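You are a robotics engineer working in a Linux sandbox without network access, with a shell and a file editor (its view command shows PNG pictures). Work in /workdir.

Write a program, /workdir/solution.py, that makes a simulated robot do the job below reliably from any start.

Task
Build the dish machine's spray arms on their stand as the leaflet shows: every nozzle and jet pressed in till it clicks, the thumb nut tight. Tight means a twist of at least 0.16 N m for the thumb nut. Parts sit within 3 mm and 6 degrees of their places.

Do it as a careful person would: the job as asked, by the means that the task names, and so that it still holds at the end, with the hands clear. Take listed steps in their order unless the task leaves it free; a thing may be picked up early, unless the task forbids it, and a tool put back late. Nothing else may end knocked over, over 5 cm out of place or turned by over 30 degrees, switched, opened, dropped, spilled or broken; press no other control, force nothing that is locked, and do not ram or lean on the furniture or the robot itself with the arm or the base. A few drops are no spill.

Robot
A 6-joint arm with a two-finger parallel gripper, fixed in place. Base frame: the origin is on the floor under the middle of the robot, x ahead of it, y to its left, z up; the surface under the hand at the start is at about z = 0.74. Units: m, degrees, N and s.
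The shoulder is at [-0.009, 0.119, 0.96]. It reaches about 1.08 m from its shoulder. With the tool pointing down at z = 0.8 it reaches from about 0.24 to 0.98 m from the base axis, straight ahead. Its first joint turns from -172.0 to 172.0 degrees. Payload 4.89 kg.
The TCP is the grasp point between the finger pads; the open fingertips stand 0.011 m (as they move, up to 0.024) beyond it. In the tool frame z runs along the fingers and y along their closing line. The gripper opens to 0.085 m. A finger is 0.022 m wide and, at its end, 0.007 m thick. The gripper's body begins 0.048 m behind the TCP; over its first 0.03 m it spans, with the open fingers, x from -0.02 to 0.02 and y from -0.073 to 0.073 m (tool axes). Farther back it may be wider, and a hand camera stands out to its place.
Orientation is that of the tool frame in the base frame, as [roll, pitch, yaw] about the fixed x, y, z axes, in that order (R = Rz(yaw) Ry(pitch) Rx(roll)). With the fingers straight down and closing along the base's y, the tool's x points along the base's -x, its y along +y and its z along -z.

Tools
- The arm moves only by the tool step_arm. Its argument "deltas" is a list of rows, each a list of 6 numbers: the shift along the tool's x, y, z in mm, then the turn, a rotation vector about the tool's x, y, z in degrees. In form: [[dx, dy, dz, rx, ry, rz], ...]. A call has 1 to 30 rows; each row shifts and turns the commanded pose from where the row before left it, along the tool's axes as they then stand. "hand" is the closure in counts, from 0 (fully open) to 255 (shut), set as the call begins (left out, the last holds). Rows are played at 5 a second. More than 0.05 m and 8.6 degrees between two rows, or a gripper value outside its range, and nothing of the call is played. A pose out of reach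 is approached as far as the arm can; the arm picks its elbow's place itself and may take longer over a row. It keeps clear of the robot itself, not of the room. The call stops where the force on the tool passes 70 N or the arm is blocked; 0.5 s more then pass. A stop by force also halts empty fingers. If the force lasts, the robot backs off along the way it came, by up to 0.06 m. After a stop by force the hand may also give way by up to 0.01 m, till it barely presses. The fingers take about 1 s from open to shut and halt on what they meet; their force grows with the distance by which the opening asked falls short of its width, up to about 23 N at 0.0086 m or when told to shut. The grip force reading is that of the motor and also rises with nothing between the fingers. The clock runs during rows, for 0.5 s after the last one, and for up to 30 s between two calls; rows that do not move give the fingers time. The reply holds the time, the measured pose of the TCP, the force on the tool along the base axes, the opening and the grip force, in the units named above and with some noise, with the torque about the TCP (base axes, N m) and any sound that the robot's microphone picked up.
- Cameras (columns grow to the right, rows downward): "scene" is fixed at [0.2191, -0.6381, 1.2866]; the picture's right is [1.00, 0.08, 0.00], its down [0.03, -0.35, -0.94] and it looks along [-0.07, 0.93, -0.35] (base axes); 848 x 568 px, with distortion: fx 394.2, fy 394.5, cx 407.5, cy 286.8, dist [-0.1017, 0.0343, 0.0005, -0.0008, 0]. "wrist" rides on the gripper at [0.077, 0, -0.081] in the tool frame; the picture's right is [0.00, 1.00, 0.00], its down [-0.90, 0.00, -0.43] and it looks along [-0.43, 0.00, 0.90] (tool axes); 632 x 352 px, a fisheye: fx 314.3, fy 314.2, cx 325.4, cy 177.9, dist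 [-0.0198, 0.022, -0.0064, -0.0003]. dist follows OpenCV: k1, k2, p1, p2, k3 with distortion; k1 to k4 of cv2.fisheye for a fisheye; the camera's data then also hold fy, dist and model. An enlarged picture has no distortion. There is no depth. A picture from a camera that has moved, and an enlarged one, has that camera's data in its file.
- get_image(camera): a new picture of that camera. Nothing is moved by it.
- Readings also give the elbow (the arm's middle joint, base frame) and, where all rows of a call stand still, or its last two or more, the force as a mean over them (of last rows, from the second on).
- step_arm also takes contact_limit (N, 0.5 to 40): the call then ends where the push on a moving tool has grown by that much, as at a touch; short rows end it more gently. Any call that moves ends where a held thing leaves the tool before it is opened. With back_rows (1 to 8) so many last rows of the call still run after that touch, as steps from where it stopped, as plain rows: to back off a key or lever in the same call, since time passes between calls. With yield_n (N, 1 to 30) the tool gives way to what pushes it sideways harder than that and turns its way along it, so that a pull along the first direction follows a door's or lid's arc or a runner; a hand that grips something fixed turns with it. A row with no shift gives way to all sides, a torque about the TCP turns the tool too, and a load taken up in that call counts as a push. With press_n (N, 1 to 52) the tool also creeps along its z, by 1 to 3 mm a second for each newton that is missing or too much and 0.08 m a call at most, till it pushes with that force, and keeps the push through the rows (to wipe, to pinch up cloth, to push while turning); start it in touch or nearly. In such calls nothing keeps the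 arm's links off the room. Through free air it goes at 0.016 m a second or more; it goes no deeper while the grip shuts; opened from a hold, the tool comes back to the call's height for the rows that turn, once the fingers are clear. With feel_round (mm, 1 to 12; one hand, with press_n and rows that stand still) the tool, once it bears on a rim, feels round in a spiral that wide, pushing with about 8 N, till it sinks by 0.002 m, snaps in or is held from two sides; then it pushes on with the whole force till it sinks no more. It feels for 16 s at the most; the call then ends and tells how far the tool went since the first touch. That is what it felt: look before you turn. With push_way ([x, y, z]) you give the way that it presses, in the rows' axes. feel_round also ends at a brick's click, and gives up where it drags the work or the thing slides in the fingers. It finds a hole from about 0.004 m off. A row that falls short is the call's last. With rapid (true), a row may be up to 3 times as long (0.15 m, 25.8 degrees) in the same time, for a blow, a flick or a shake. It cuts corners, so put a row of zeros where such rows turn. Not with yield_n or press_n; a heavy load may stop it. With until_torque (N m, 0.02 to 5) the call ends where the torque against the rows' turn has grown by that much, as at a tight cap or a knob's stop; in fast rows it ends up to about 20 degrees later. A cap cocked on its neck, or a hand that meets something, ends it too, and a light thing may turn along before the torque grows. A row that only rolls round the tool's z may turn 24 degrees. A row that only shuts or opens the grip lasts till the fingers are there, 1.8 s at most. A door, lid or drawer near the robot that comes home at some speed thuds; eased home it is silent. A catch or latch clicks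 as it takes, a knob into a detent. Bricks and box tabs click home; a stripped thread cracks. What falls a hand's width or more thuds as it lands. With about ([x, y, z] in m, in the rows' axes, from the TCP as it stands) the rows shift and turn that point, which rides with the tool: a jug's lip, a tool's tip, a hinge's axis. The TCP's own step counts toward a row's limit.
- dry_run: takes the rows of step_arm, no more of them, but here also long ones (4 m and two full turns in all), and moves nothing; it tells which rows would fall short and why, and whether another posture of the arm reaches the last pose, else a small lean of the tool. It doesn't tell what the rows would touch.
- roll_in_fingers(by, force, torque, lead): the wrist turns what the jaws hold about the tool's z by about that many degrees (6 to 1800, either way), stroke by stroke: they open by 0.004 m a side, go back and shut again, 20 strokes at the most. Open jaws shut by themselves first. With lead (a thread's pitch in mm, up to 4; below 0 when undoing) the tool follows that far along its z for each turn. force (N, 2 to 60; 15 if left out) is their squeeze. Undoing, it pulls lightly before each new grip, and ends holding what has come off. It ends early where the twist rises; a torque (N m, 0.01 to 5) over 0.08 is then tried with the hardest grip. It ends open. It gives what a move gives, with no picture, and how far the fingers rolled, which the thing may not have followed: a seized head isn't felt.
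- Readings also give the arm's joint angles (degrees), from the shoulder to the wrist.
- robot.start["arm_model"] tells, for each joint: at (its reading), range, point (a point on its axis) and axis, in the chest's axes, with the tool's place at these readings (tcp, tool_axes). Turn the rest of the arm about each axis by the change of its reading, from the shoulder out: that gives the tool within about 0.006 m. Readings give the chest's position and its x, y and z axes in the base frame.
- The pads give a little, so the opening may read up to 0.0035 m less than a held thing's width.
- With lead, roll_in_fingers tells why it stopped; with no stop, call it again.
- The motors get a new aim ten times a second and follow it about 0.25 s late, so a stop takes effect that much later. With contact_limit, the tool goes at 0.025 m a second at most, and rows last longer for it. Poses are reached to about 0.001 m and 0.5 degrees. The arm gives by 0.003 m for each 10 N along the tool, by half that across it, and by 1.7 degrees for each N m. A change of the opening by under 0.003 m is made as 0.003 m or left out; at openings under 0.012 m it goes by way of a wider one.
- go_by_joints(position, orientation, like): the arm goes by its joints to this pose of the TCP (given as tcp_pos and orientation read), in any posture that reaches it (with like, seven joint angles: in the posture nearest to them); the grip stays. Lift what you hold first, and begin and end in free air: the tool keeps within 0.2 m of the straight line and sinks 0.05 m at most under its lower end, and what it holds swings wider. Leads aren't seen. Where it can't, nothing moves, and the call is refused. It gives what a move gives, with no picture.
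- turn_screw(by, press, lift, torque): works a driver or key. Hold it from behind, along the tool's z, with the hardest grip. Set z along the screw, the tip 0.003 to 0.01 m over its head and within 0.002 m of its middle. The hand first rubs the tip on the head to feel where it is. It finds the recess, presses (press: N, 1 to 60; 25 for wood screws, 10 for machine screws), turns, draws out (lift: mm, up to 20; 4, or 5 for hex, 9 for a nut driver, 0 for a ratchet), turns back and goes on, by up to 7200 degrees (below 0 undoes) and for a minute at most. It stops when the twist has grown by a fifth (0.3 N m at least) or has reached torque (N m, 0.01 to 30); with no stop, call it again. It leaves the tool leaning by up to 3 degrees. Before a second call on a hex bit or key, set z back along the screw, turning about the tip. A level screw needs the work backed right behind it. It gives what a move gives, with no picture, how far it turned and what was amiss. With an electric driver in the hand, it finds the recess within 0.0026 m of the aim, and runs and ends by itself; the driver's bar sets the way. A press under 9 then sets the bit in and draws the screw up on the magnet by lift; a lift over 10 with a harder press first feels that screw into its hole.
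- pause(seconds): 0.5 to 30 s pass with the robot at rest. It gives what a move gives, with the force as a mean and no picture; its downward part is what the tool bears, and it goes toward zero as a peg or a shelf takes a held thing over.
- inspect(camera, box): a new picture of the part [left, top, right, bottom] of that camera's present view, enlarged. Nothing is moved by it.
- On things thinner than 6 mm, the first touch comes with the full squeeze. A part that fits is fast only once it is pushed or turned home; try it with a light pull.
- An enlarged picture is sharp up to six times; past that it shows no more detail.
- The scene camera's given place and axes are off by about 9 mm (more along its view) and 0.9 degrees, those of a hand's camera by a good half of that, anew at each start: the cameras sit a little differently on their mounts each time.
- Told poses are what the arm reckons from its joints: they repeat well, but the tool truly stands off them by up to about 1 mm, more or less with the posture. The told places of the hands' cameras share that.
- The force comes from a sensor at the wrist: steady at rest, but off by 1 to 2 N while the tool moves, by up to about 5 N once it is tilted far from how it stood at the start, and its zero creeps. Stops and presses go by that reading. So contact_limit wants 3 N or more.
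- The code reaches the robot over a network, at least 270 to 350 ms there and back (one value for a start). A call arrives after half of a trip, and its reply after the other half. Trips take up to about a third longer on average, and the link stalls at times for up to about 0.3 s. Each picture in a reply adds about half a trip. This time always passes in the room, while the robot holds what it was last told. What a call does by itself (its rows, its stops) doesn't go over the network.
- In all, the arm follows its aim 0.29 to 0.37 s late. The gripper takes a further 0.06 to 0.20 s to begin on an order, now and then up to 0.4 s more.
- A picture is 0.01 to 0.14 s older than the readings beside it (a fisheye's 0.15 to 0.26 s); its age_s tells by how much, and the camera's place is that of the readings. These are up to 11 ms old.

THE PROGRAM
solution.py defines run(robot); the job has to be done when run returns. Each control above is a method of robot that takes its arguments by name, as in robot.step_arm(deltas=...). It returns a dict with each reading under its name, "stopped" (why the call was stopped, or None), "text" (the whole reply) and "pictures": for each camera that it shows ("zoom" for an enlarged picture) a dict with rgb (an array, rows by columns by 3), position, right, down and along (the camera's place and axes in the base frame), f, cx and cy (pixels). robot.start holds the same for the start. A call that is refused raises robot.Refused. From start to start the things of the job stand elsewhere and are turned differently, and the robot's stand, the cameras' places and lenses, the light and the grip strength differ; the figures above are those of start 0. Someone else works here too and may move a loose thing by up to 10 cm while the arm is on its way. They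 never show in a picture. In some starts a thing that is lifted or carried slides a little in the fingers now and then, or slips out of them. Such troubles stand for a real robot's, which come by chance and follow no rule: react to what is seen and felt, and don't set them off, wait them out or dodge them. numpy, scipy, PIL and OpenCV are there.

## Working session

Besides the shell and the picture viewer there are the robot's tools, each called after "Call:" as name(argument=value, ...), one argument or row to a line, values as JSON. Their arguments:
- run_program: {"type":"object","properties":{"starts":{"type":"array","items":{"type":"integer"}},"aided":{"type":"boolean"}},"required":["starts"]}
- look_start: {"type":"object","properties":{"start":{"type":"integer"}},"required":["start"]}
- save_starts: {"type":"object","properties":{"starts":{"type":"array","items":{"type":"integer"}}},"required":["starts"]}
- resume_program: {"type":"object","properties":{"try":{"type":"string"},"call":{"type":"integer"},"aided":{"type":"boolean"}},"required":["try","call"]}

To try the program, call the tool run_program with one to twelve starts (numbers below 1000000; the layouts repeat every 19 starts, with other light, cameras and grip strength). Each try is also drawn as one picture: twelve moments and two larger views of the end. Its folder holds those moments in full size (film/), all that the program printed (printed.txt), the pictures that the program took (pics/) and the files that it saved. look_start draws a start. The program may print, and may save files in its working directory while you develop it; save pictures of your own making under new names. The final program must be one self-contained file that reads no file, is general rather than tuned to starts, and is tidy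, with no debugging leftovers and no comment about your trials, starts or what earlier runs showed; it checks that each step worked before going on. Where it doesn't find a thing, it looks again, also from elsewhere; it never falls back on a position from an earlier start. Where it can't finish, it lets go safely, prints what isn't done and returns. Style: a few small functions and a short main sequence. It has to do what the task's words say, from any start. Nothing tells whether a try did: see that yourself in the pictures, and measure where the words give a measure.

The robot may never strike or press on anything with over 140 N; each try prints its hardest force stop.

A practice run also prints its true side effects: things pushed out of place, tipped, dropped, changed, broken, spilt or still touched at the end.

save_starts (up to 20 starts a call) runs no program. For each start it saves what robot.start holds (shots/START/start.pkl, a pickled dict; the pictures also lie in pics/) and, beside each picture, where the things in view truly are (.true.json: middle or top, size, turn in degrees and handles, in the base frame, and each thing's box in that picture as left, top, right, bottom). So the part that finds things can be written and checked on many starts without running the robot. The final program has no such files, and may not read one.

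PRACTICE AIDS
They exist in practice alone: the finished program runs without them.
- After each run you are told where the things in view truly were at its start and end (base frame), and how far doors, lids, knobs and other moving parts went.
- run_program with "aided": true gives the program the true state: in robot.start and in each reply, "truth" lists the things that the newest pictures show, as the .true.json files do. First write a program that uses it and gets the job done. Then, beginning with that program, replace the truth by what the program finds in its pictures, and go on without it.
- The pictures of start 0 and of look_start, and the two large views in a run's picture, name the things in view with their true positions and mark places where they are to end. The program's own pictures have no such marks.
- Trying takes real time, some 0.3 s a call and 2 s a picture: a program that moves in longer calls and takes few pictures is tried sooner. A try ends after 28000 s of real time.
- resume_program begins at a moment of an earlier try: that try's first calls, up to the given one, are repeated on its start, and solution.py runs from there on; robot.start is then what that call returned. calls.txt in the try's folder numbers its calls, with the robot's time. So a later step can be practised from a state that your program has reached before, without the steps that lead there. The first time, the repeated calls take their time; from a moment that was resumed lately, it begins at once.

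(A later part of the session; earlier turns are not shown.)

View /workdir/v/w0.png

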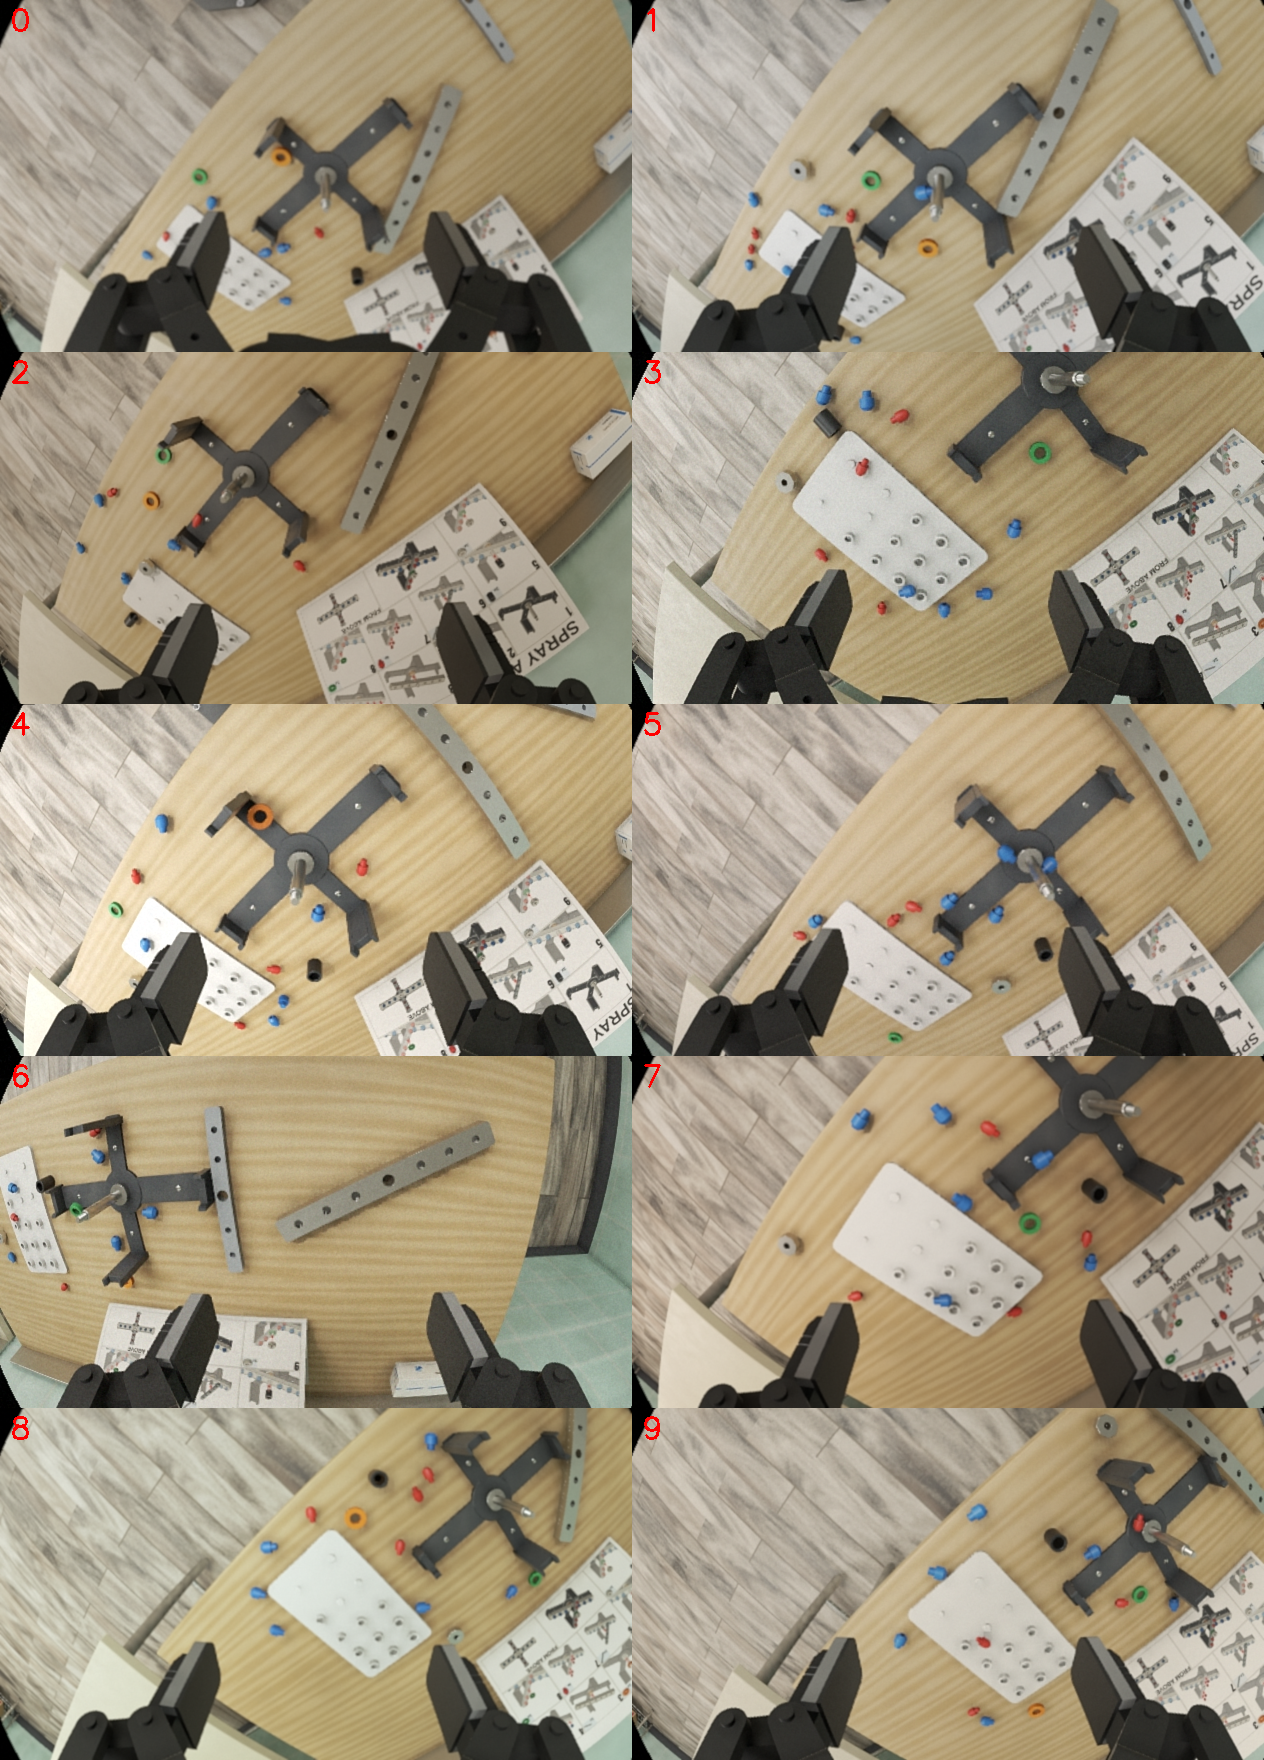

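View /workdir/v/w1.png

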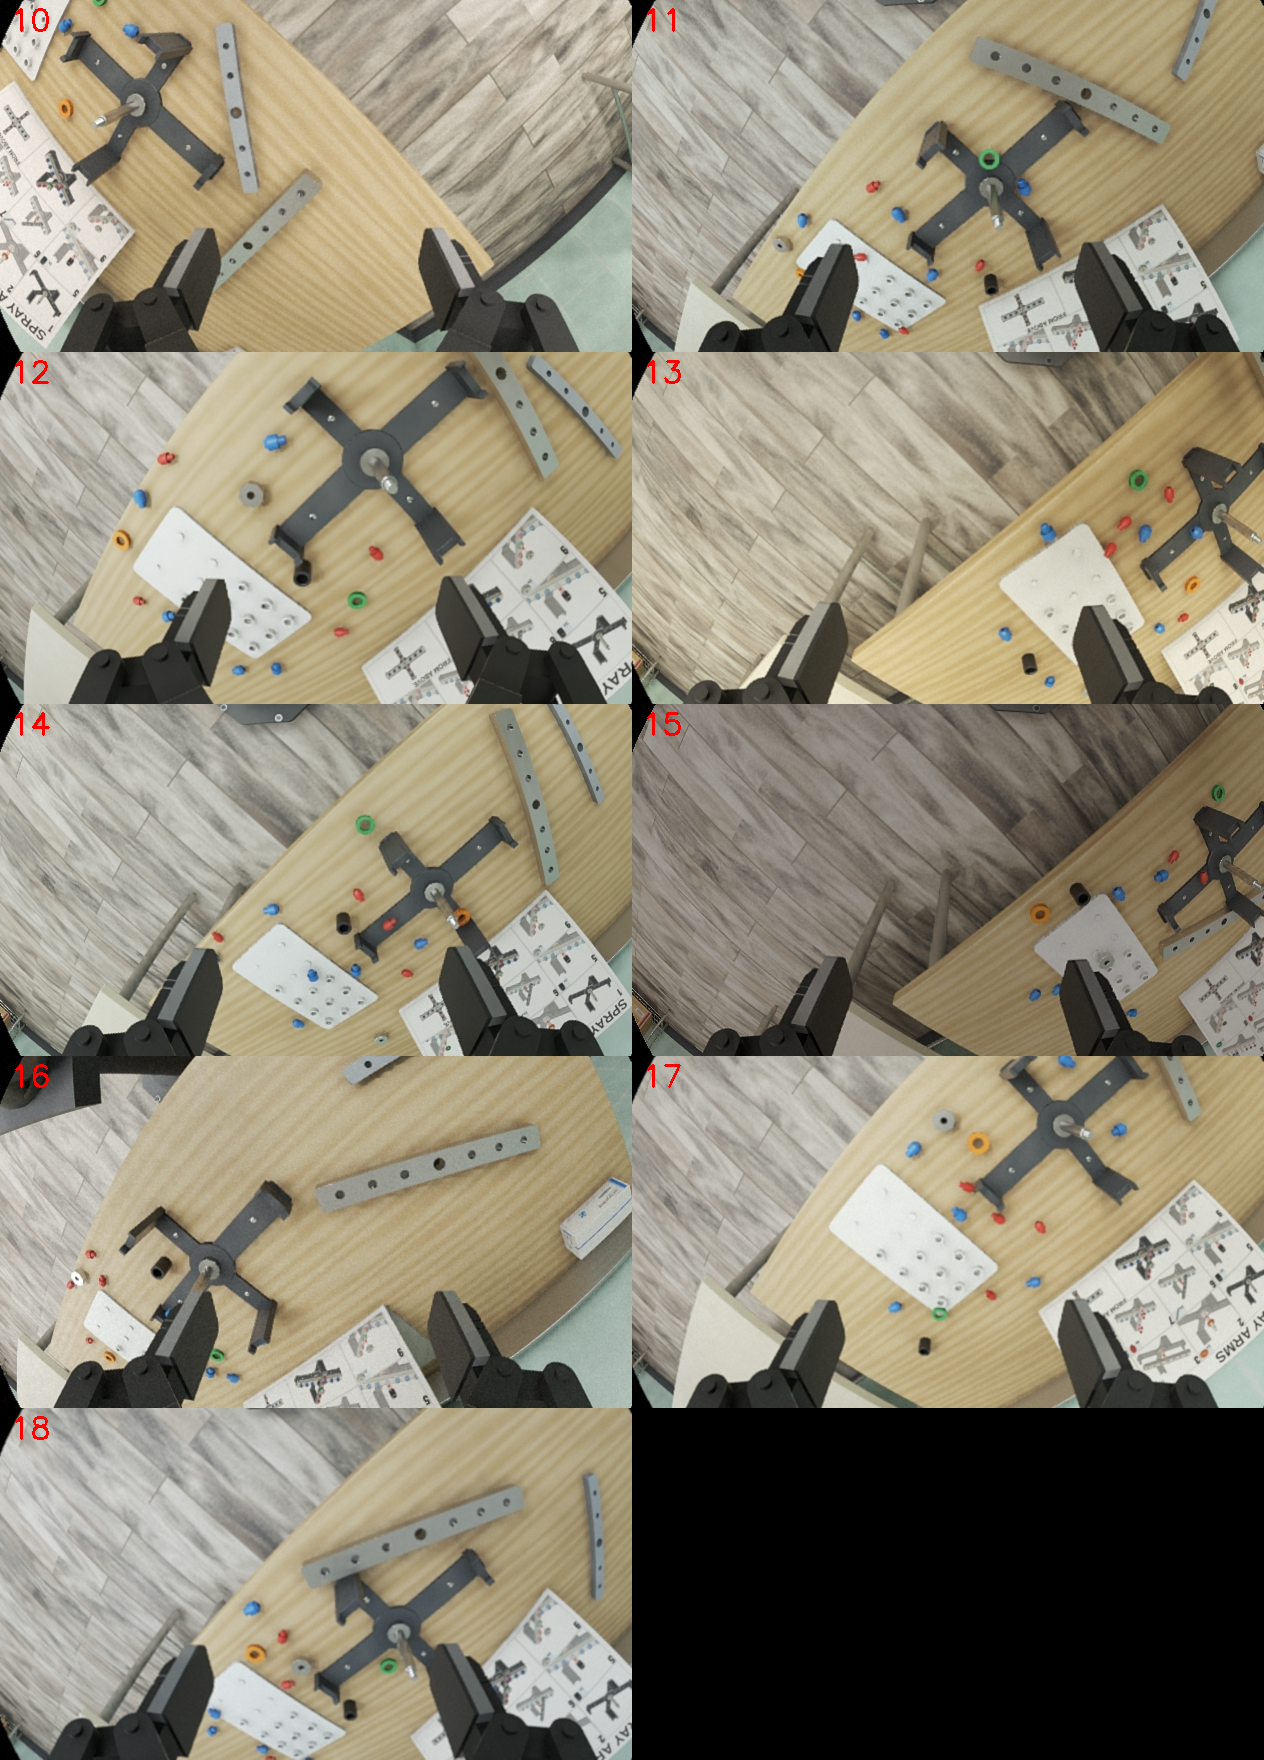

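View /workdir/v/s1.png

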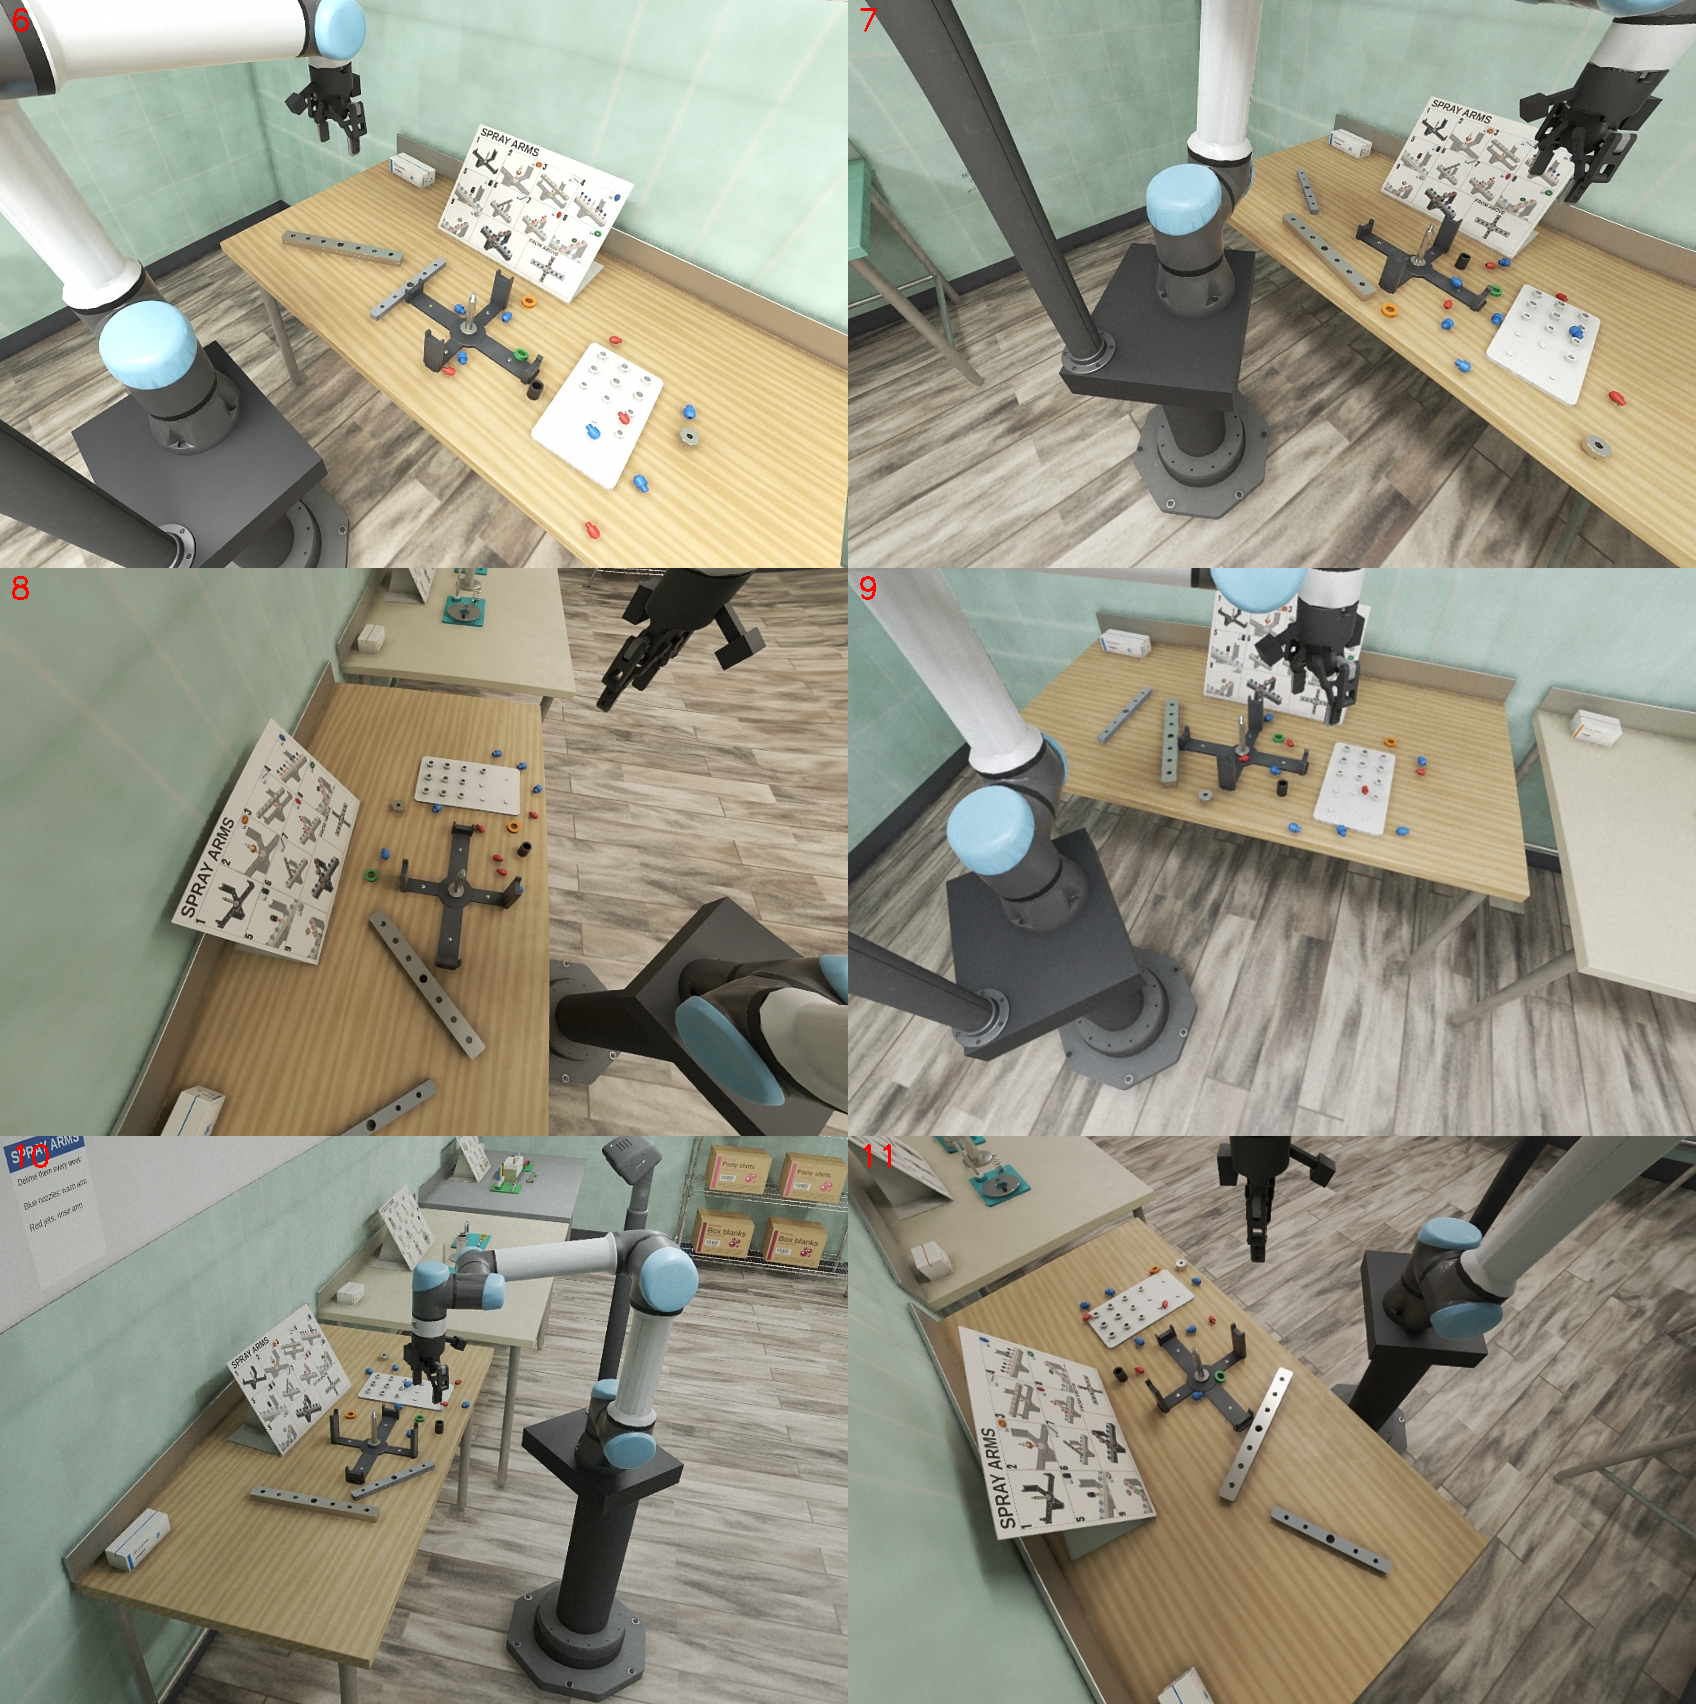

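```bash
cd /workdir; python3 -c "
import json
for s in range(19):
    T={}
    for c in ('scene','wrist'):
        for t in json.load(open(f'shots/{s}/pics/000_{c}.true.json'))['things']:
            T[(t['name'],tuple(t['centre']))]=t
    print(s,len(T),' | '.join('%s %d,%d,%d t%d'%(t['name'].split()[-1][:3] if 'arm' not in t['name'] else t['name'][:1].upper()+'(%d)'%t['yaw'],*[1000*x for x in t['centre']],t['tilt']) for t in T.values()))
"

```

```text
0 16 W(-16) 582,525,751 t0 | R(-135) 269,591,748 t0 | bea 547,293,748 t11 | sle 813,435,757 t0 | was 587,135,744 t0 | noz 742,285,750 t90 | noz 788,-46,750 t90 | noz 830,9,750 t90 | noz 903,276,750 t90 | noz 640,152,750 t90 | noz 756,245,750 t90 | jet 723,30,756 t90 | jet 704,355,748 t90 | jet 849,82,756 t90 | jet 812,133,756 t90 | nut 919,17,749 t0
1 16 W(158) 481,458,751 t0 | R(-138) 294,664,748 t0 | bea 717,273,745 t0 | sle 972,50,757 t0 | was 590,191,744 t0 | noz 784,-11,758 t90 | noz 1004,84,750 t90 | noz 603,274,758 t90 | noz 644,107,750 t90 | noz 627,-42,750 t90 | noz 790,-121,750 t90 | jet 704,-68,748 t90 | jet 745,-95,748 t90 | jet 653,149,748 t90 | jet 717,132,748 t90 | nut 569,74,749 t0
2 16 W(-21) 445,454,751 t0 | R(70) 222,583,748 t0 | bea 548,39,745 t0 | sle 838,-109,753 t90 | was 467,81,744 t0 | noz 978,60,750 t90 | noz 646,-190,750 t90 | noz 637,72,750 t90 | noz 953,-1,750 t90 | noz 540,-87,750 t90 | noz 720,-79,750 t90 | jet 679,308,748 t90 | jet 903,-28,748 t90 | jet 585,132,754 t90 | jet 526,-48,748 t90 | nut 683,-2,757 t0
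3 16 W(61) 173,616,751 t0 | R(-117) 253,418,748 t0 | bea 367,158,745 t0 | sle 493,0,753 t90 | was 539,287,744 t0 | noz 804,153,750 t90 | noz 651,259,750 t90 | noz 453,-3,750 t90 | noz 760,95,758 t90 | noz 467,57,750 t90 | noz 769,219,750 t90 | jet 701,-45,748 t90 | jet 804,45,748 t90 | jet 556,47,756 t90 | jet 492,100,748 t90 | nut 573,-81,749 t0
4 16 W(45) 332,485,751 t0 | R(92) 204,607,748 t0 | bea 407,209,752 t8 | sle 668,277,757 t0 | was 562,-85,744 t0 | noz 627,-31,758 t90 | noz 559,285,750 t90 | noz 753,217,753 t180 | noz 410,57,750 t90 | noz 819,191,750 t90 | noz 664,-6,758 t90 | jet 484,349,748 t90 | jet 675,205,748 t90 | jet 842,113,748 t90 | jet 494,-14,748 t90 | nut 736,-100,749 t0
5 16 W(46) 482,457,751 t0 | R(-101) 307,493,748 t0 | bea 870,-108,745 t0 | sle 768,300,757 t0 | was 1016,26,744 t0 | noz 607,230,758 t92 | noz 680,151,750 t90 | noz 704,221,750 t90 | noz 624,289,758 t90 | noz 786,146,750 t90 | noz 718,-68,750 t90 | jet 692,98,748 t90 | jet 714,65,748 t90 | jet 783,-80,756 t90 | jet 750,-110,748 t90 | nut 848,237,749 t0
6 16 W(-63) 562,218,751 t0 | R(-178) 583,-15,748 t0 | bea 742,-250,745 t0 | sle 536,-389,757 t0 | was 595,-321,750 t21 | noz 607,-149,750 t90 | noz 532,-514,758 t90 | noz 506,-621,750 t90 | noz 662,-240,750 t90 | noz 703,-639,750 t90 | noz 503,-237,750 t90 | jet 598,-545,756 t90 | jet 461,-236,748 t90 | jet 773,-454,748 t90 | jet 385,-592,748 t90 | nut 646,-654,749 t0
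7 16 W(124) 322,208,751 t0 | R(100) 283,516,748 t0 | bea 454,35,745 t0 | sle 658,207,757 t0 | was 712,123,744 t0 | noz 830,1,758 t90 | noz 774,226,750 t90 | noz 620,131,756 t90 | noz 679,30,750 t90 | noz 568,-94,750 t90 | noz 566,4,750 t90 | jet 735,212,748 t90 | jet 864,113,749 t103 | jet 585,64,748 t90 | jet 833,-138,748 t90 | nut 739,-232,749 t0
8 16 W(-178) 434,435,751 t0 | R(83) 286,656,748 t0 | bea 593,29,745 t0 | sle 528,59,757 t0 | was 691,397,744 t0 | noz 724,-131,750 t90 | noz 717,341,750 t90 | noz 801,-103,750 t90 | noz 465,141,750 t90 | noz 749,159,750 t90 | noz 641,-107,750 t90 | jet 518,141,748 t90 | jet 550,125,748 t90 | jet 588,-39,748 t90 | jet 639,104,748 t90 | nut 811,237,749 t0
9 16 W(68) 438,364,751 t0 | R(-140) 367,538,748 t0 | bea 956,87,745 t0 | sle 602,65,757 t0 | was 695,240,744 t0 | noz 714,323,750 t90 | noz 778,-167,750 t90 | noz 657,-102,750 t90 | noz 622,130,750 t90 | noz 569,-46,750 t90 | noz 978,-12,750 t90 | jet 710,205,748 t90 | jet 774,-31,756 t90 | jet 948,-40,748 t90 | jet 569,201,756 t90 | nut 434,131,749 t0
10 16 W(137) 796,-244,751 t0 | R(-175) 569,-238,748 t0 | bea 536,-580,745 t0 | sle 340,-384,757 t0 | was 359,-466,744 t0 | noz 282,-767,750 t90 | noz 389,-547,750 t90 | noz 428,-403,750 t90 | noz 371,-785,750 t90 | noz 200,-458,750 t90 | noz 303,-640,758 t90 | jet 242,-697,748 t90 | jet 260,-487,756 t90 | jet 143,-589,748 t90 | jet 192,-631,748 t90 | nut 282,-849,749 t0
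11 16 W(-109) 430,357,751 t0 | R(-22) 269,581,748 t0 | bea 786,-144,749 t17 | sle 785,238,757 t0 | was 536,222,750 t23 | noz 633,79,750 t90 | noz 902,-47,750 t90 | noz 583,279,750 t90 | noz 766,128,750 t90 | noz 960,7,750 t90 | noz 651,-103,750 t90 | jet 937,56,756 t90 | jet 582,42,748 t90 | jet 722,-2,756 t90 | jet 745,215,748 t90 | nut 708,-169,749 t0
12 16 W(42) 486,425,751 t0 | R(-116) 510,599,748 t0 | bea 729,-132,745 t0 | sle 776,168,757 t0 | was 837,251,744 t0 | noz 1002,107,750 t90 | noz 880,-80,750 t90 | noz 659,-70,750 t90 | noz 1016,29,750 t90 | noz 863,-38,758 t90 | noz 590,139,750 t90 | jet 852,-136,748 t90 | jet 749,273,748 t90 | jet 904,227,748 t90 | jet 602,-15,748 t90 | nut 657,104,749 t0
13 16 W(-129) 286,346,751 t0 | R(-97) 111,453,748 t0 | bea 626,201,745 t0 | sle 784,-112,757 t0 | was 435,10,744 t0 | noz 512,150,756 t90 | noz 517,41,750 t90 | noz 517,-123,750 t90 | noz 711,-164,750 t90 | noz 855,-56,750 t90 | noz 727,158,750 t90 | jet 502,-1,748 t90 | jet 546,-16,750 t108 | jet 708,214,748 t90 | jet 453,73,748 t90 | nut 902,45,749 t0
14 16 W(-149) 378,577,751 t0 | R(-136) 259,676,748 t0 | bea 601,469,752 t4 | sle 605,247,757 t0 | was 433,278,744 t0 | noz 721,275,750 t90 | noz 660,398,750 t90 | noz 727,190,758 t90 | noz 892,152,750 t90 | noz 582,122,750 t90 | noz 695,-9,750 t90 | jet 644,9,748 t90 | jet 555,273,748 t90 | jet 738,383,748 t90 | jet 610,331,754 t90 | nut 957,351,749 t0
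15 16 W(115) 639,358,751 t0 | R(14) 243,577,748 t0 | bea 616,-79,745 t0 | sle 573,-19,757 t0 | was 380,246,744 t0 | noz 793,-14,750 t90 | noz 805,-61,750 t90 | noz 846,78,758 t90 | noz 577,60,750 t90 | noz 542,142,750 t90 | noz 897,201,750 t90 | jet 913,82,748 t90 | jet 541,250,754 t90 | jet 912,159,748 t90 | jet 506,161,748 t90 | nut 714,65,757 t0
16 16 W(109) 272,630,751 t0 | R(-55) 92,609,748 t0 | bea 716,-50,745 t0 | sle 439,207,757 t0 | was 651,262,744 t0 | noz 593,365,750 t90 | noz 583,212,750 t90 | noz 542,200,756 t90 | noz 703,236,750 t90 | noz 799,38,750 t90 | noz 715,284,750 t90 | jet 482,48,748 t90 | jet 424,41,748 t90 | jet 666,-89,748 t90 | jet 502,-63,748 t90 | nut 476,-18,749 t0
17 16 W(37) 398,387,751 t0 | R(-153) 285,456,748 t0 | bea 614,95,745 t0 | sle 1029,-10,757 t0 | was 940,25,752 t0 | noz 477,230,750 t90 | noz 927,-63,750 t90 | noz 622,-5,750 t90 | noz 579,329,750 t90 | noz 730,65,750 t90 | noz 870,204,750 t90 | jet 684,77,748 t90 | jet 897,124,748 t90 | jet 757,205,748 t90 | jet 739,130,748 t90 | nut 578,43,749 t0
18 16 W(-67) 490,312,751 t0 | R(25) 487,677,748 t0 | bea 699,63,745 t0 | sle 827,227,757 t0 | was 729,291,744 t0 | noz 977,37,750 t90 | noz 610,69,750 t90 | noz 1026,141,750 t90 | noz 850,-44,758 t90 | noz 921,-69,750 t90 | noz 808,-102,750 t90 | jet 767,114,748 t90 | jet 763,-48,748 t90 | jet 1022,50,748 t90 | jet 662,114,748 t90 | nut 719,141,749 t0
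```

```bash
cd /workdir; mkdir -p dev; cat > dev/base.py <<'EOF'
import numpy as np, cv2, pickle, math
from scipy.spatial.transform import Rotation as Rot

def pose_of(r):
    return np.array(r["tcp_pos"], float), Rot.from_euler("xyz", r["orientation"], degrees=True).as_matrix()

def down(yaw, tilt=0.0):
    """tool pointing down; yaw 0 = start orientation; tilt about tool y"""
    return Rot.from_euler("z", yaw, degrees=True).as_matrix() @ np.diag([-1., 1, -1]) @ Rot.from_euler("y", tilt, degrees=True).as_matrix()

def rows_to(p0, R0, p1, R1, step=0.045, turn=8.0):
    rv = Rot.from_matrix(R0.T @ R1).as_rotvec()
    n = max(1, int(np.ceil(max(np.linalg.norm(p1 - p0) / step, np.degrees(np.linalg.norm(rv)) / turn))))
    rows = []
    for i in range(n):
        Ri = R0 @ Rot.from_rotvec(rv * i / n).as_matrix()
        rows.append(list(Ri.T @ (p1 - p0) / n * 1000) + list(np.degrees(rv / n)))
    return [[float(x) for x in r] for r in rows]

class A:
    def __init__(s, robot):
        s.r = robot; s.last = robot.start; s.n = 0
    def pose(s): return pose_of(s.last)
    def go(s, p, R=None, **k):
        p0, R0 = s.pose()
        if R is None: R = R0
        rows = rows_to(p0, R0, np.array(p, float), R, k.pop('step', 0.045))
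        while rows:
            s.last = s.r.step_arm(deltas=rows[:30], **k); rows = rows[30:]
        return s.last
    def save(s, name, r):
        pickle.dump(r, open(name + '.pkl', 'wb'))
EOF
cat dev/base.py > solution.py; cat >> solution.py <<'EOF'
import time
def run(robot):
    a = A(robot)
    r = robot.inspect(camera="scene", box=[440,110,650,310]); print(r.keys(), r['text']); print({k:v for k,v in r['pictures']['zoom'].items() if k!='rgb'}, r['pictures']['zoom']['rgb'].shape)
    # leaflet near (0.85,-0.25)
    r = a.go([0.72,-0.22,1.05], down(0,0)); print(r.keys(), r['text'], r['pictures'].keys())
    r = a.go([0.70,-0.22,1.02], down(-8,-25)); print(r['text'])
    r = robot.get_image(camera="wrist"); print(r['text'], r.keys())
    r = robot.inspect(camera="wrist", box=[158,88,474,264]);  print(r['text']); print({k:v for k,v in r['pictures']['zoom'].items() if k!='rgb'}, r['pictures']['zoom']['rgb'].shape)
    r = robot.inspect(camera="wrist", box=[0,0,632,352]);  print(r['text']); print({k:v for k,v in r['pictures']['zoom'].items() if k!='rgb'}, r['pictures']['zoom']['rgb'].shape)
    r = robot.inspect(camera="wrist", box=[300,100,350,150]);  print(r['text']); print({k:v for k,v in r['pictures']['zoom'].items() if k!='rgb'}, r['pictures']['zoom']['rgb'].shape)
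    r = robot.dry_run(deltas=[[0,0,100,0,0,0],[-500,0,0,0,0,0]]); print(r)
    r = robot.pause(seconds=0.5); print(r)
EOF
```

```text
(no output)
```

Call:
run_program(
  starts=[6],
)

```text
start 6: the program ran to its end; ended at 11 s after 9 calls; force stops 0; side effects: none; picture: runs/003_start6/film.png
truly, at the start (base frame, m): wash arm middle [0.562, 0.218, 0.751], turned -63.0 degrees; rinse arm middle [0.583, -0.015, 0.748], turned -178.0 degrees; thrust bearing middle [0.742, -0.25, 0.745], turned 7.0 degrees; spacer sleeve middle [0.536, -0.389, 0.757], turned -150.0 degrees; top washer middle [0.595, -0.321, 0.75], turned -86.0 degrees; wash nozzle middle [0.607, -0.149, 0.75], turned -96.0 degrees; wash nozzle middle [0.532, -0.514, 0.758], turned 68.0 degrees; wash nozzle middle [0.506, -0.621, 0.75], turned -123.0 degrees; wash nozzle middle [0.662, -0.24, 0.75], turned -3.0 degrees; wash nozzle middle [0.703, -0.639, 0.75], turned 20.0 degrees; wash nozzle middle [0.503, -0.237, 0.75], turned -44.0 degrees; rinse jet middle [0.598, -0.545, 0.756], turned 63.0 degrees; rinse jet middle [0.461, -0.236, 0.748], turned 113.0 degrees; rinse jet middle [0.773, -0.454, 0.748], turned -58.0 degrees; rinse jet middle [0.385, -0.592, 0.748], turned 68.0 degrees; thumb nut middle [0.646, -0.654, 0.749], turned -90.0 degrees
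truly, at the end (base frame, m): wash arm middle [0.562, 0.218, 0.751], turned -63.0 degrees; rinse arm middle [0.583, -0.015, 0.748], turned -178.0 degrees; thrust bearing middle [0.742, -0.25, 0.745], turned 7.0 degrees; spacer sleeve middle [0.536, -0.389, 0.757], turned -150.0 degrees; top washer middle [0.595, -0.321, 0.75], turned -86.0 degrees; wash nozzle middle [0.607, -0.149, 0.75], turned -96.0 degrees; wash nozzle middle [0.532, -0.514, 0.758], turned 68.0 degrees; wash nozzle middle [0.506, -0.621, 0.75], turned -123.0 degrees; wash nozzle middle [0.662, -0.24, 0.75], turned -3.0 degrees; wash nozzle middle [0.703, -0.639, 0.75], turned 20.0 degrees; wash nozzle middle [0.503, -0.237, 0.75], turned -44.0 degrees; rinse jet middle [0.598, -0.545, 0.756], turned 63.0 degrees; rinse jet middle [0.461, -0.236, 0.748], turned 113.0 degrees; rinse jet middle [0.773, -0.454, 0.748], turned -58.0 degrees; rinse jet middle [0.385, -0.592, 0.748], turned 68.0 degrees; thumb nut middle [0.646, -0.654, 0.749], turned -90.0 degrees
31, -0.06]
gripper_width: 0.0853
gripper_force: 0.1
joint angles: [-34.4, 15.6, 0.0, 99.8, 138.0, 79.1, -24.0]
elbow: [0.158, -0.0591, 1.369]
joints allow a turn about the tool's z of: [200.0, -150.0]
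chest position: [-0.0, 0.0, 0.96]
chest axes: [[1.0, 0.0, 0.0], [0.0, 1.0, 0.0], [0.0, 0.0, 1.0]]
taken dict_keys(['stopped', 'text', 'taken', 'pictures'])
1.76 times; it has an f, cx and cy of its own
{'position': array([ 0.5965, -0.2053,  1.0621]), 'right': array([0.1426, 0.9898, 0.0053]), 'down': array([ 0.6296, -0.0948,  0.7712]), 'along': array([ 0.7638, -0.1066, -0.6366]), 'f': 553.2, 'cx': 338.5, 'cy': 319.9, 'age_s': 0.179} (632, 632, 3)
0.47 times; it has an f, cx and cy of its own
{'position': array([ 0.5965, -0.2053,  1.0622]), 'right': array([0.1426, 0.9898, 0.0053]), 'down': array([ 0.6296, -0.0948,  0.7712]), 'along': array([ 0.7638, -0.1066, -0.6366]), 'f': 147.3, 'cx': 315.8, 'cy': 315.8, 'age_s': 0.199} (632, 632, 3)
7.50 times; it has an f, cx and cy of its own
{'position': array([ 0.5965, -0.2053,  1.0622]), 'right': array([0.1426, 0.9898, 0.0053]), 'down': array([ 0.6296, -0.0948,  0.7712]), 'along': array([ 0.7638, -0.1066, -0.6366]), 'f': 2357.6, 'cx': 319.0, 'cy': 720.3, 'age_s': 0.201} (632, 632, 3)
{'stopped': None, 'text': 'would fall short: row 2 (row 2: joint 3 at its end (1 is at the shoulder); short by 0.212 m and 0.0 degrees; no clear posture reaches the last pose from here)', 'would fall short': 'row 2 (row 2: joint 3 at its end (1 is at the shoulder); short by 0.212 m and 0.0 degrees; no clear posture reaches the last pose from here)', 'pictures': {}}
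{'stopped': None, 'text': 'clock: 10.4\ntcp_pos: [0.6993, -0.2199, 1.0196]\norientation: [179.7, 25.0, 171.7]\nwrist_force: [1.7, -0.1, 1.5]\nmean force: [1.67, -0.15, 1.34]\ntorque: [0.06, 0.29, -0.06]\ngripper_width: 0.0853\ngripper_force: 0.2\njoint angles: [-34.4, 15.6, 0.0, 99.8, 138.0, 79.1, -24.0]\nelbow: [0.158, -0.0591, 1.369]\nchest position: [-0.0, 0.0, 0.96]\nchest axes: [[1.0, 0.0, 0.0], [0.0, 1.0, 0.0], [0.0, 0.0, 1.0]]', 'clock': 10.4, 'tcp_pos': [0.6993, -0.2199, 1.0196], 'orientation': [179.7, 25.0, 171.7], 'wrist_force': [1.7, -0.1, 1.5], 'mean force': [1.67, -0.15, 1.34], 'torque': [0.06, 0.29, -0.06], 'gripper_width': 0.0853, 'gripper_force': 0.2, 'joint angles': [-34.4, 15.6, 0.0, 99.8, 138.0, 79.1, -24.0], 'elbow': [0.158, -0.0591, 1.369], 'chest position': [-0.0, 0.0, 0.96], 'chest axes': [[1.0, 0.0, 0.0], [0.0, 1.0, 0.0], [0.0, 0.0, 1.0]], 'pictures': {}}
```

```bash
cd /workdir; ls -R runs/003_start6; cat runs/003_start6/printed.txt | cut -c1-400 | head -40; cat runs/003_start6/calls.txt
```

```text
runs/003_start6:
calls.txt
film
film.png
pics
printed.txt
solution.py

runs/003_start6/film:
00_0s.png
01_0s.png
02_0s.png
03_7s.png
04_7s.png
05_7s.png
06_7s.png
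07_7s.png
08_7s.png
09_11s.png
10_11s.png
11_11s.png

runs/003_start6/pics:
000_scene.json
000_scene.png
000_wrist.json
000_wrist.png
001_zoom.json
001_zoom.png
005_wrist.json
005_wrist.png
006_zoom.json
006_zoom.png
007_zoom.json
007_zoom.png
008_zoom.json
008_zoom.png
dict_keys(['stopped', 'text', '2.73 times; it has an f, cx and cy of its own', 'pictures']) 2.73 times; it has an f, cx and cy of its own
{'position': array([ 0.0567, -0.4938,  1.442 ]), 'right': array([ 0.6819, -0.7314,  0.    ]), 'down': array([-0.5172, -0.4822, -0.7071]), 'along': array([ 0.5172,  0.4822, -0.7071]), 'f': 1136.3, 'cx': 31.9, 'cy': 506.5, 'age_s': 0.083} (572, 848, 3)
dict_keys(['stopped', 'text', 'clock', 'tcp_pos', 'orientation', 'wrist_force', 'torque', 'gripper_width', 'gripper_force', 'joint angles', 'elbow', "joints allow a turn about the tool's z of", 'chest position', 'chest axes', 'pictures']) clock: 4.1
tcp_pos: [0.7203, -0.2198, 1.0507]
orientation: [-180.0, -0.1, -180.0]
wrist_force: [-0.5, 0.7, -0.4]
torque: [-0.08, -0.07, 0.01]
gripper_width: 0.0853
gripper_force: 0.1
joint angles: [-29.5, 27.2, 0.0, 69.5, 96.5, 90.1, -29.4]
elbow: [0.232, -0.0889, 1.338]
joints allow a turn about the tool's z of: [200.0, -140.0]
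chest position: [-0.0, 0.0, 0.96]
chest axes: [[1.0, 0.0, 0.0], [0.0, 1.0, 0.0], [0.0, 0.0, 1.0]] dict_keys([])
clock: 6.8
tcp_pos: [0.6993, -0.2199, 1.0195]
orientation: [179.7, 25.0, 171.7]
wrist_force: [1.9, 0.0, 1.5]
torque: [0.05, 0.31, -0.06]
gripper_width: 0.0853
gripper_force: 0.1
joint angles: [-34.4, 15.6, 0.0, 99.8, 138.0, 79.1, -24.0]
elbow: [0.158, -0.0591, 1.369]
joints allow a turn about the tool's z of: [200.0, -150.0]
chest position: [-0.0, 0.0, 0.96]
chest axes: [[1.0, 0.0, 0.0], [0.0, 1.0, 0.0], [0.0, 0.0, 1.0]]
taken dict_keys(['stopped', 'text', 'taken', 'pictures'])
1.76 times; it has an f, cx and cy of its own
{'position': array([ 0.5965, -0.2053,  1.0621]), 'right': array([0.1426, 0.9898, 0.0053]), 'down': array([ 0.6296, -0.0948,  0.7712]), 'along': array([ 0.7638, -0.1066, -0.6366]), 'f': 553.2, 'cx': 338.5, 'cy': 319.9, 'age_s': 0.179} (632, 632, 3)
0.47 times; it has an f, cx and cy of its own
{'position': array([ 0.5965, -0.2053,  1.0622]), 'right': array([0.1426, 0.9898, 0.0053]), 'down': array([ 0.6296, -0.0948,  0.7712]), 'along': array([ 0.7638, -0.1066, -0.6366]), 'f': 147.3, 'cx': 315.8, 'cy': 315.8, 'age_s': 0.199} (632, 632, 3)
7.50 times; it has an f, cx and cy of its own
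{'position': array([ 0.5965, -0.2053,  1.0622]), 'right': array([0.1426, 0.9898, 0.0053]), 'down': array([ 0.6296, -0.0948,  0.7712]), 'along': array([ 0.7638, -0.1066, -0.6366]), 'f': 2357.6, 'cx': 319.0, 'cy': 720.3, 'age_s': 0.201} (632, 632, 3)
{'stopped': None, 'text': 'would fall short: row 2 (row 2: joint 3 at its end (1 is at the shoulder); short by 0.212 m and 0.0 degrees; no clear posture reaches the last pose from here)', 'would fall short': 'row 2 (row 2: joint 3 at its end (1 is at the shoulder); short by 0.212 m and 0.0 degrees; no clear posture reaches the last pose from here)', 'pictures': {}}
{'stopped': None, 'text': 'clock: 10.4\ntcp_pos: [0.6993, -0.2199, 1.0196]\norientation: [179.7, 25.0, 171.7]\nwrist_force: [1.7, -0.1, 1.5]\nmean force: [1.67, -0.15, 1.34]\ntorque: [0.06, 0.29, -0.06]\ngripper_width: 0.0853\ngripper_force: 0.2\njoint angles: [-34.4, 15.6, 0.0, 99.8, 138.0, 79.1, -24.0]\nelbow: [0.158, -0.0591, 1.369]\nchest position: [-0.0, 0.0, 0.96]\nchest axes: [[1.0, 0.0, 0.
1 0.2 s inspect
2 4.1 s step_arm
3 6.8 s step_arm
4 7.1 s get_image
5 7.5 s inspect
6 8.1 s inspect
7 8.6 s inspect
8 9.1 s dry_run
9 10.4 s pause
```

View /workdir/runs/003_start6/pics/001_zoom.png

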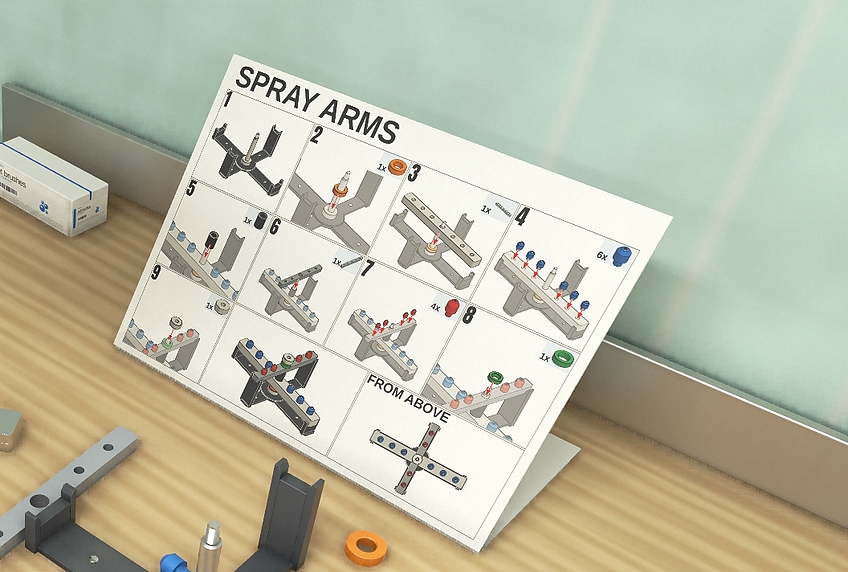

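View /workdir/runs/003_start6/pics/006_zoom.png

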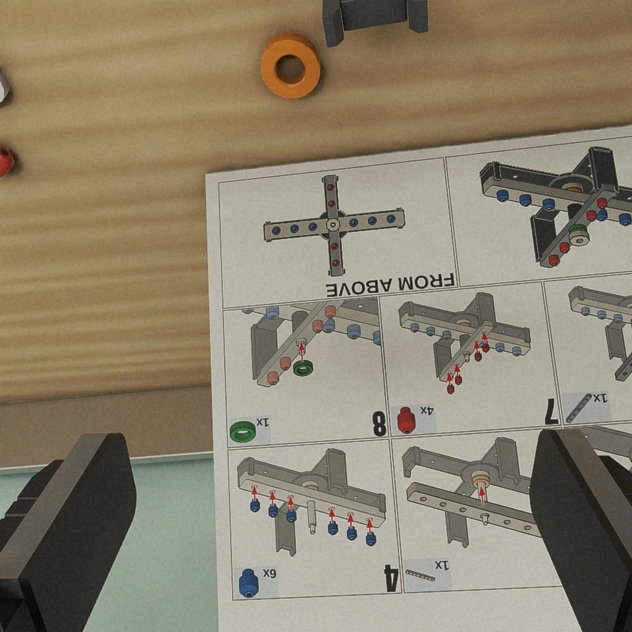

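View /workdir/runs/003_start6/pics/005_wrist.png

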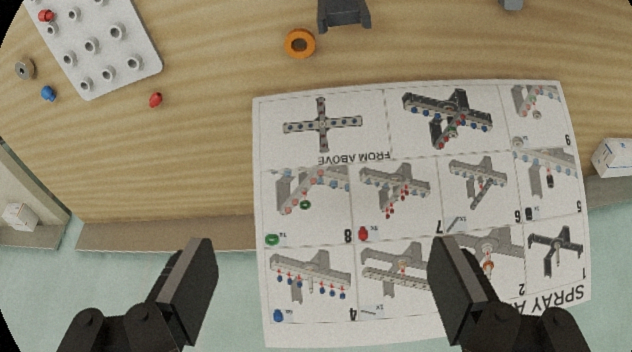

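```bash
cd /workdir; cat >> dev/base.py <<'EOF'

CAM = np.array([0.077, 0, -0.081])
def project(pic, P):
    P = np.atleast_2d(P) - pic["position"]
    x, y, z = P @ pic["right"], P @ pic["down"], P @ pic["along"]
    if pic.get("model") == "fisheye":
        r = np.hypot(x, y); th = np.arctan2(r, z); k = pic["dist"]
        td = th * (1 + k[0]*th**2 + k[1]*th**4 + k[2]*th**6 + k[3]*th**8)
        s = td / np.maximum(r, 1e-9)
        return np.stack([pic["f"]*x*s + pic["cx"], pic["fy"]*y*s + pic["cy"]], -1)
    x, y = x/z, y/z
    if "dist" in pic:
        k1,k2,p1,p2,k3 = pic["dist"]; r2 = x*x+y*y; g = 1+k1*r2+k2*r2**2+k3*r2**3
        x, y = x*g+2*p1*x*y+p2*(r2+2*x*x), y*g+p1*(r2+2*y*y)+2*p2*x*y
    return np.stack([pic["f"]*x + pic["cx"], pic.get("fy",pic["f"])*y + pic["cy"]], -1)

def view_pose(target, dist, yaw, tilt):
    """tool pose so the wrist camera looks at the target from dist; tilt=25.5 looks straight down"""
    R = down(yaw, tilt)
    al = R @ np.array([-0.43, 0, 0.9028])
    return np.array(target) - al*dist - R @ CAM, R

def zoom_on(a, P, half):
    w = a.r.start["pictures"]["wrist"]; p0, R0 = pose_of(a.r.start); p, R = a.pose()
    T = R @ R0.T
    pic = dict(w, position=p + T @ (w["position"] - p0), right=T @ w["right"], down=T @ w["down"], along=T @ w["along"])
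    u, v = project(pic, P)[0]
    d = np.linalg.norm(np.array(P) - pic["position"]); h = half/d*w["f"]
    box = [int(max(0,u-h)), int(max(0,v-h)), int(min(632,u+h)), int(min(352,v+h))]
    return a.r.inspect(camera="wrist", box=box)["pictures"]["zoom"]
EOF
cat dev/base.py > solution.py; cat >> solution.py <<'EOF'
def run(robot):
    a = A(robot)
    r = a.go([0.72,-0.15,1.05], down(0,0))
    r = a.go([0.70,-0.13,1.04], down(-8,-25))
    for b in ([150,60,330,240],[300,60,480,240],[150,170,330,350],[300,170,480,350]):
        robot.inspect(camera="wrist", box=b)
    r = a.go([0.65,-0.2,1.1], down(0,0))
    c = [0.575,-0.205,0.79]
    for yaw,tilt,d in ((0,25.5,0.33),(0,-20,0.3),(90,-25,0.3),(-90,-25,0.3)):
        p,R = view_pose(c,d,yaw,tilt); a.go(a.pose()[0]*[1,1,0]+[0,0,1.05]); r=a.go(p*[1,1,0]+[0,0,1.05],R); r=a.go(p,R); print(r['stopped'], p, r['tcp_pos'])
        zoom_on(a,c,0.17); zoom_on(a,c,0.07)
    for c in ([0.506,-0.621,0.75],[0.385,-0.592,0.748],[0.646,-0.654,0.749],[0.57,-0.5,0.75]):
      for tilt in (25.5,-20):
        p,R = view_pose(c,0.2,0,tilt); a.go(a.pose()[0]*[1,1,0]+[0,0,.95]); r=a.go(p*[1,1,0]+[0,0,.95],R); r=a.go(p,R); print(r['stopped'], p, r['tcp_pos'])
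        zoom_on(a,c,0.03 if c[0]!=0.57 else 0.11)
EOF
```

```text
(no output)
```

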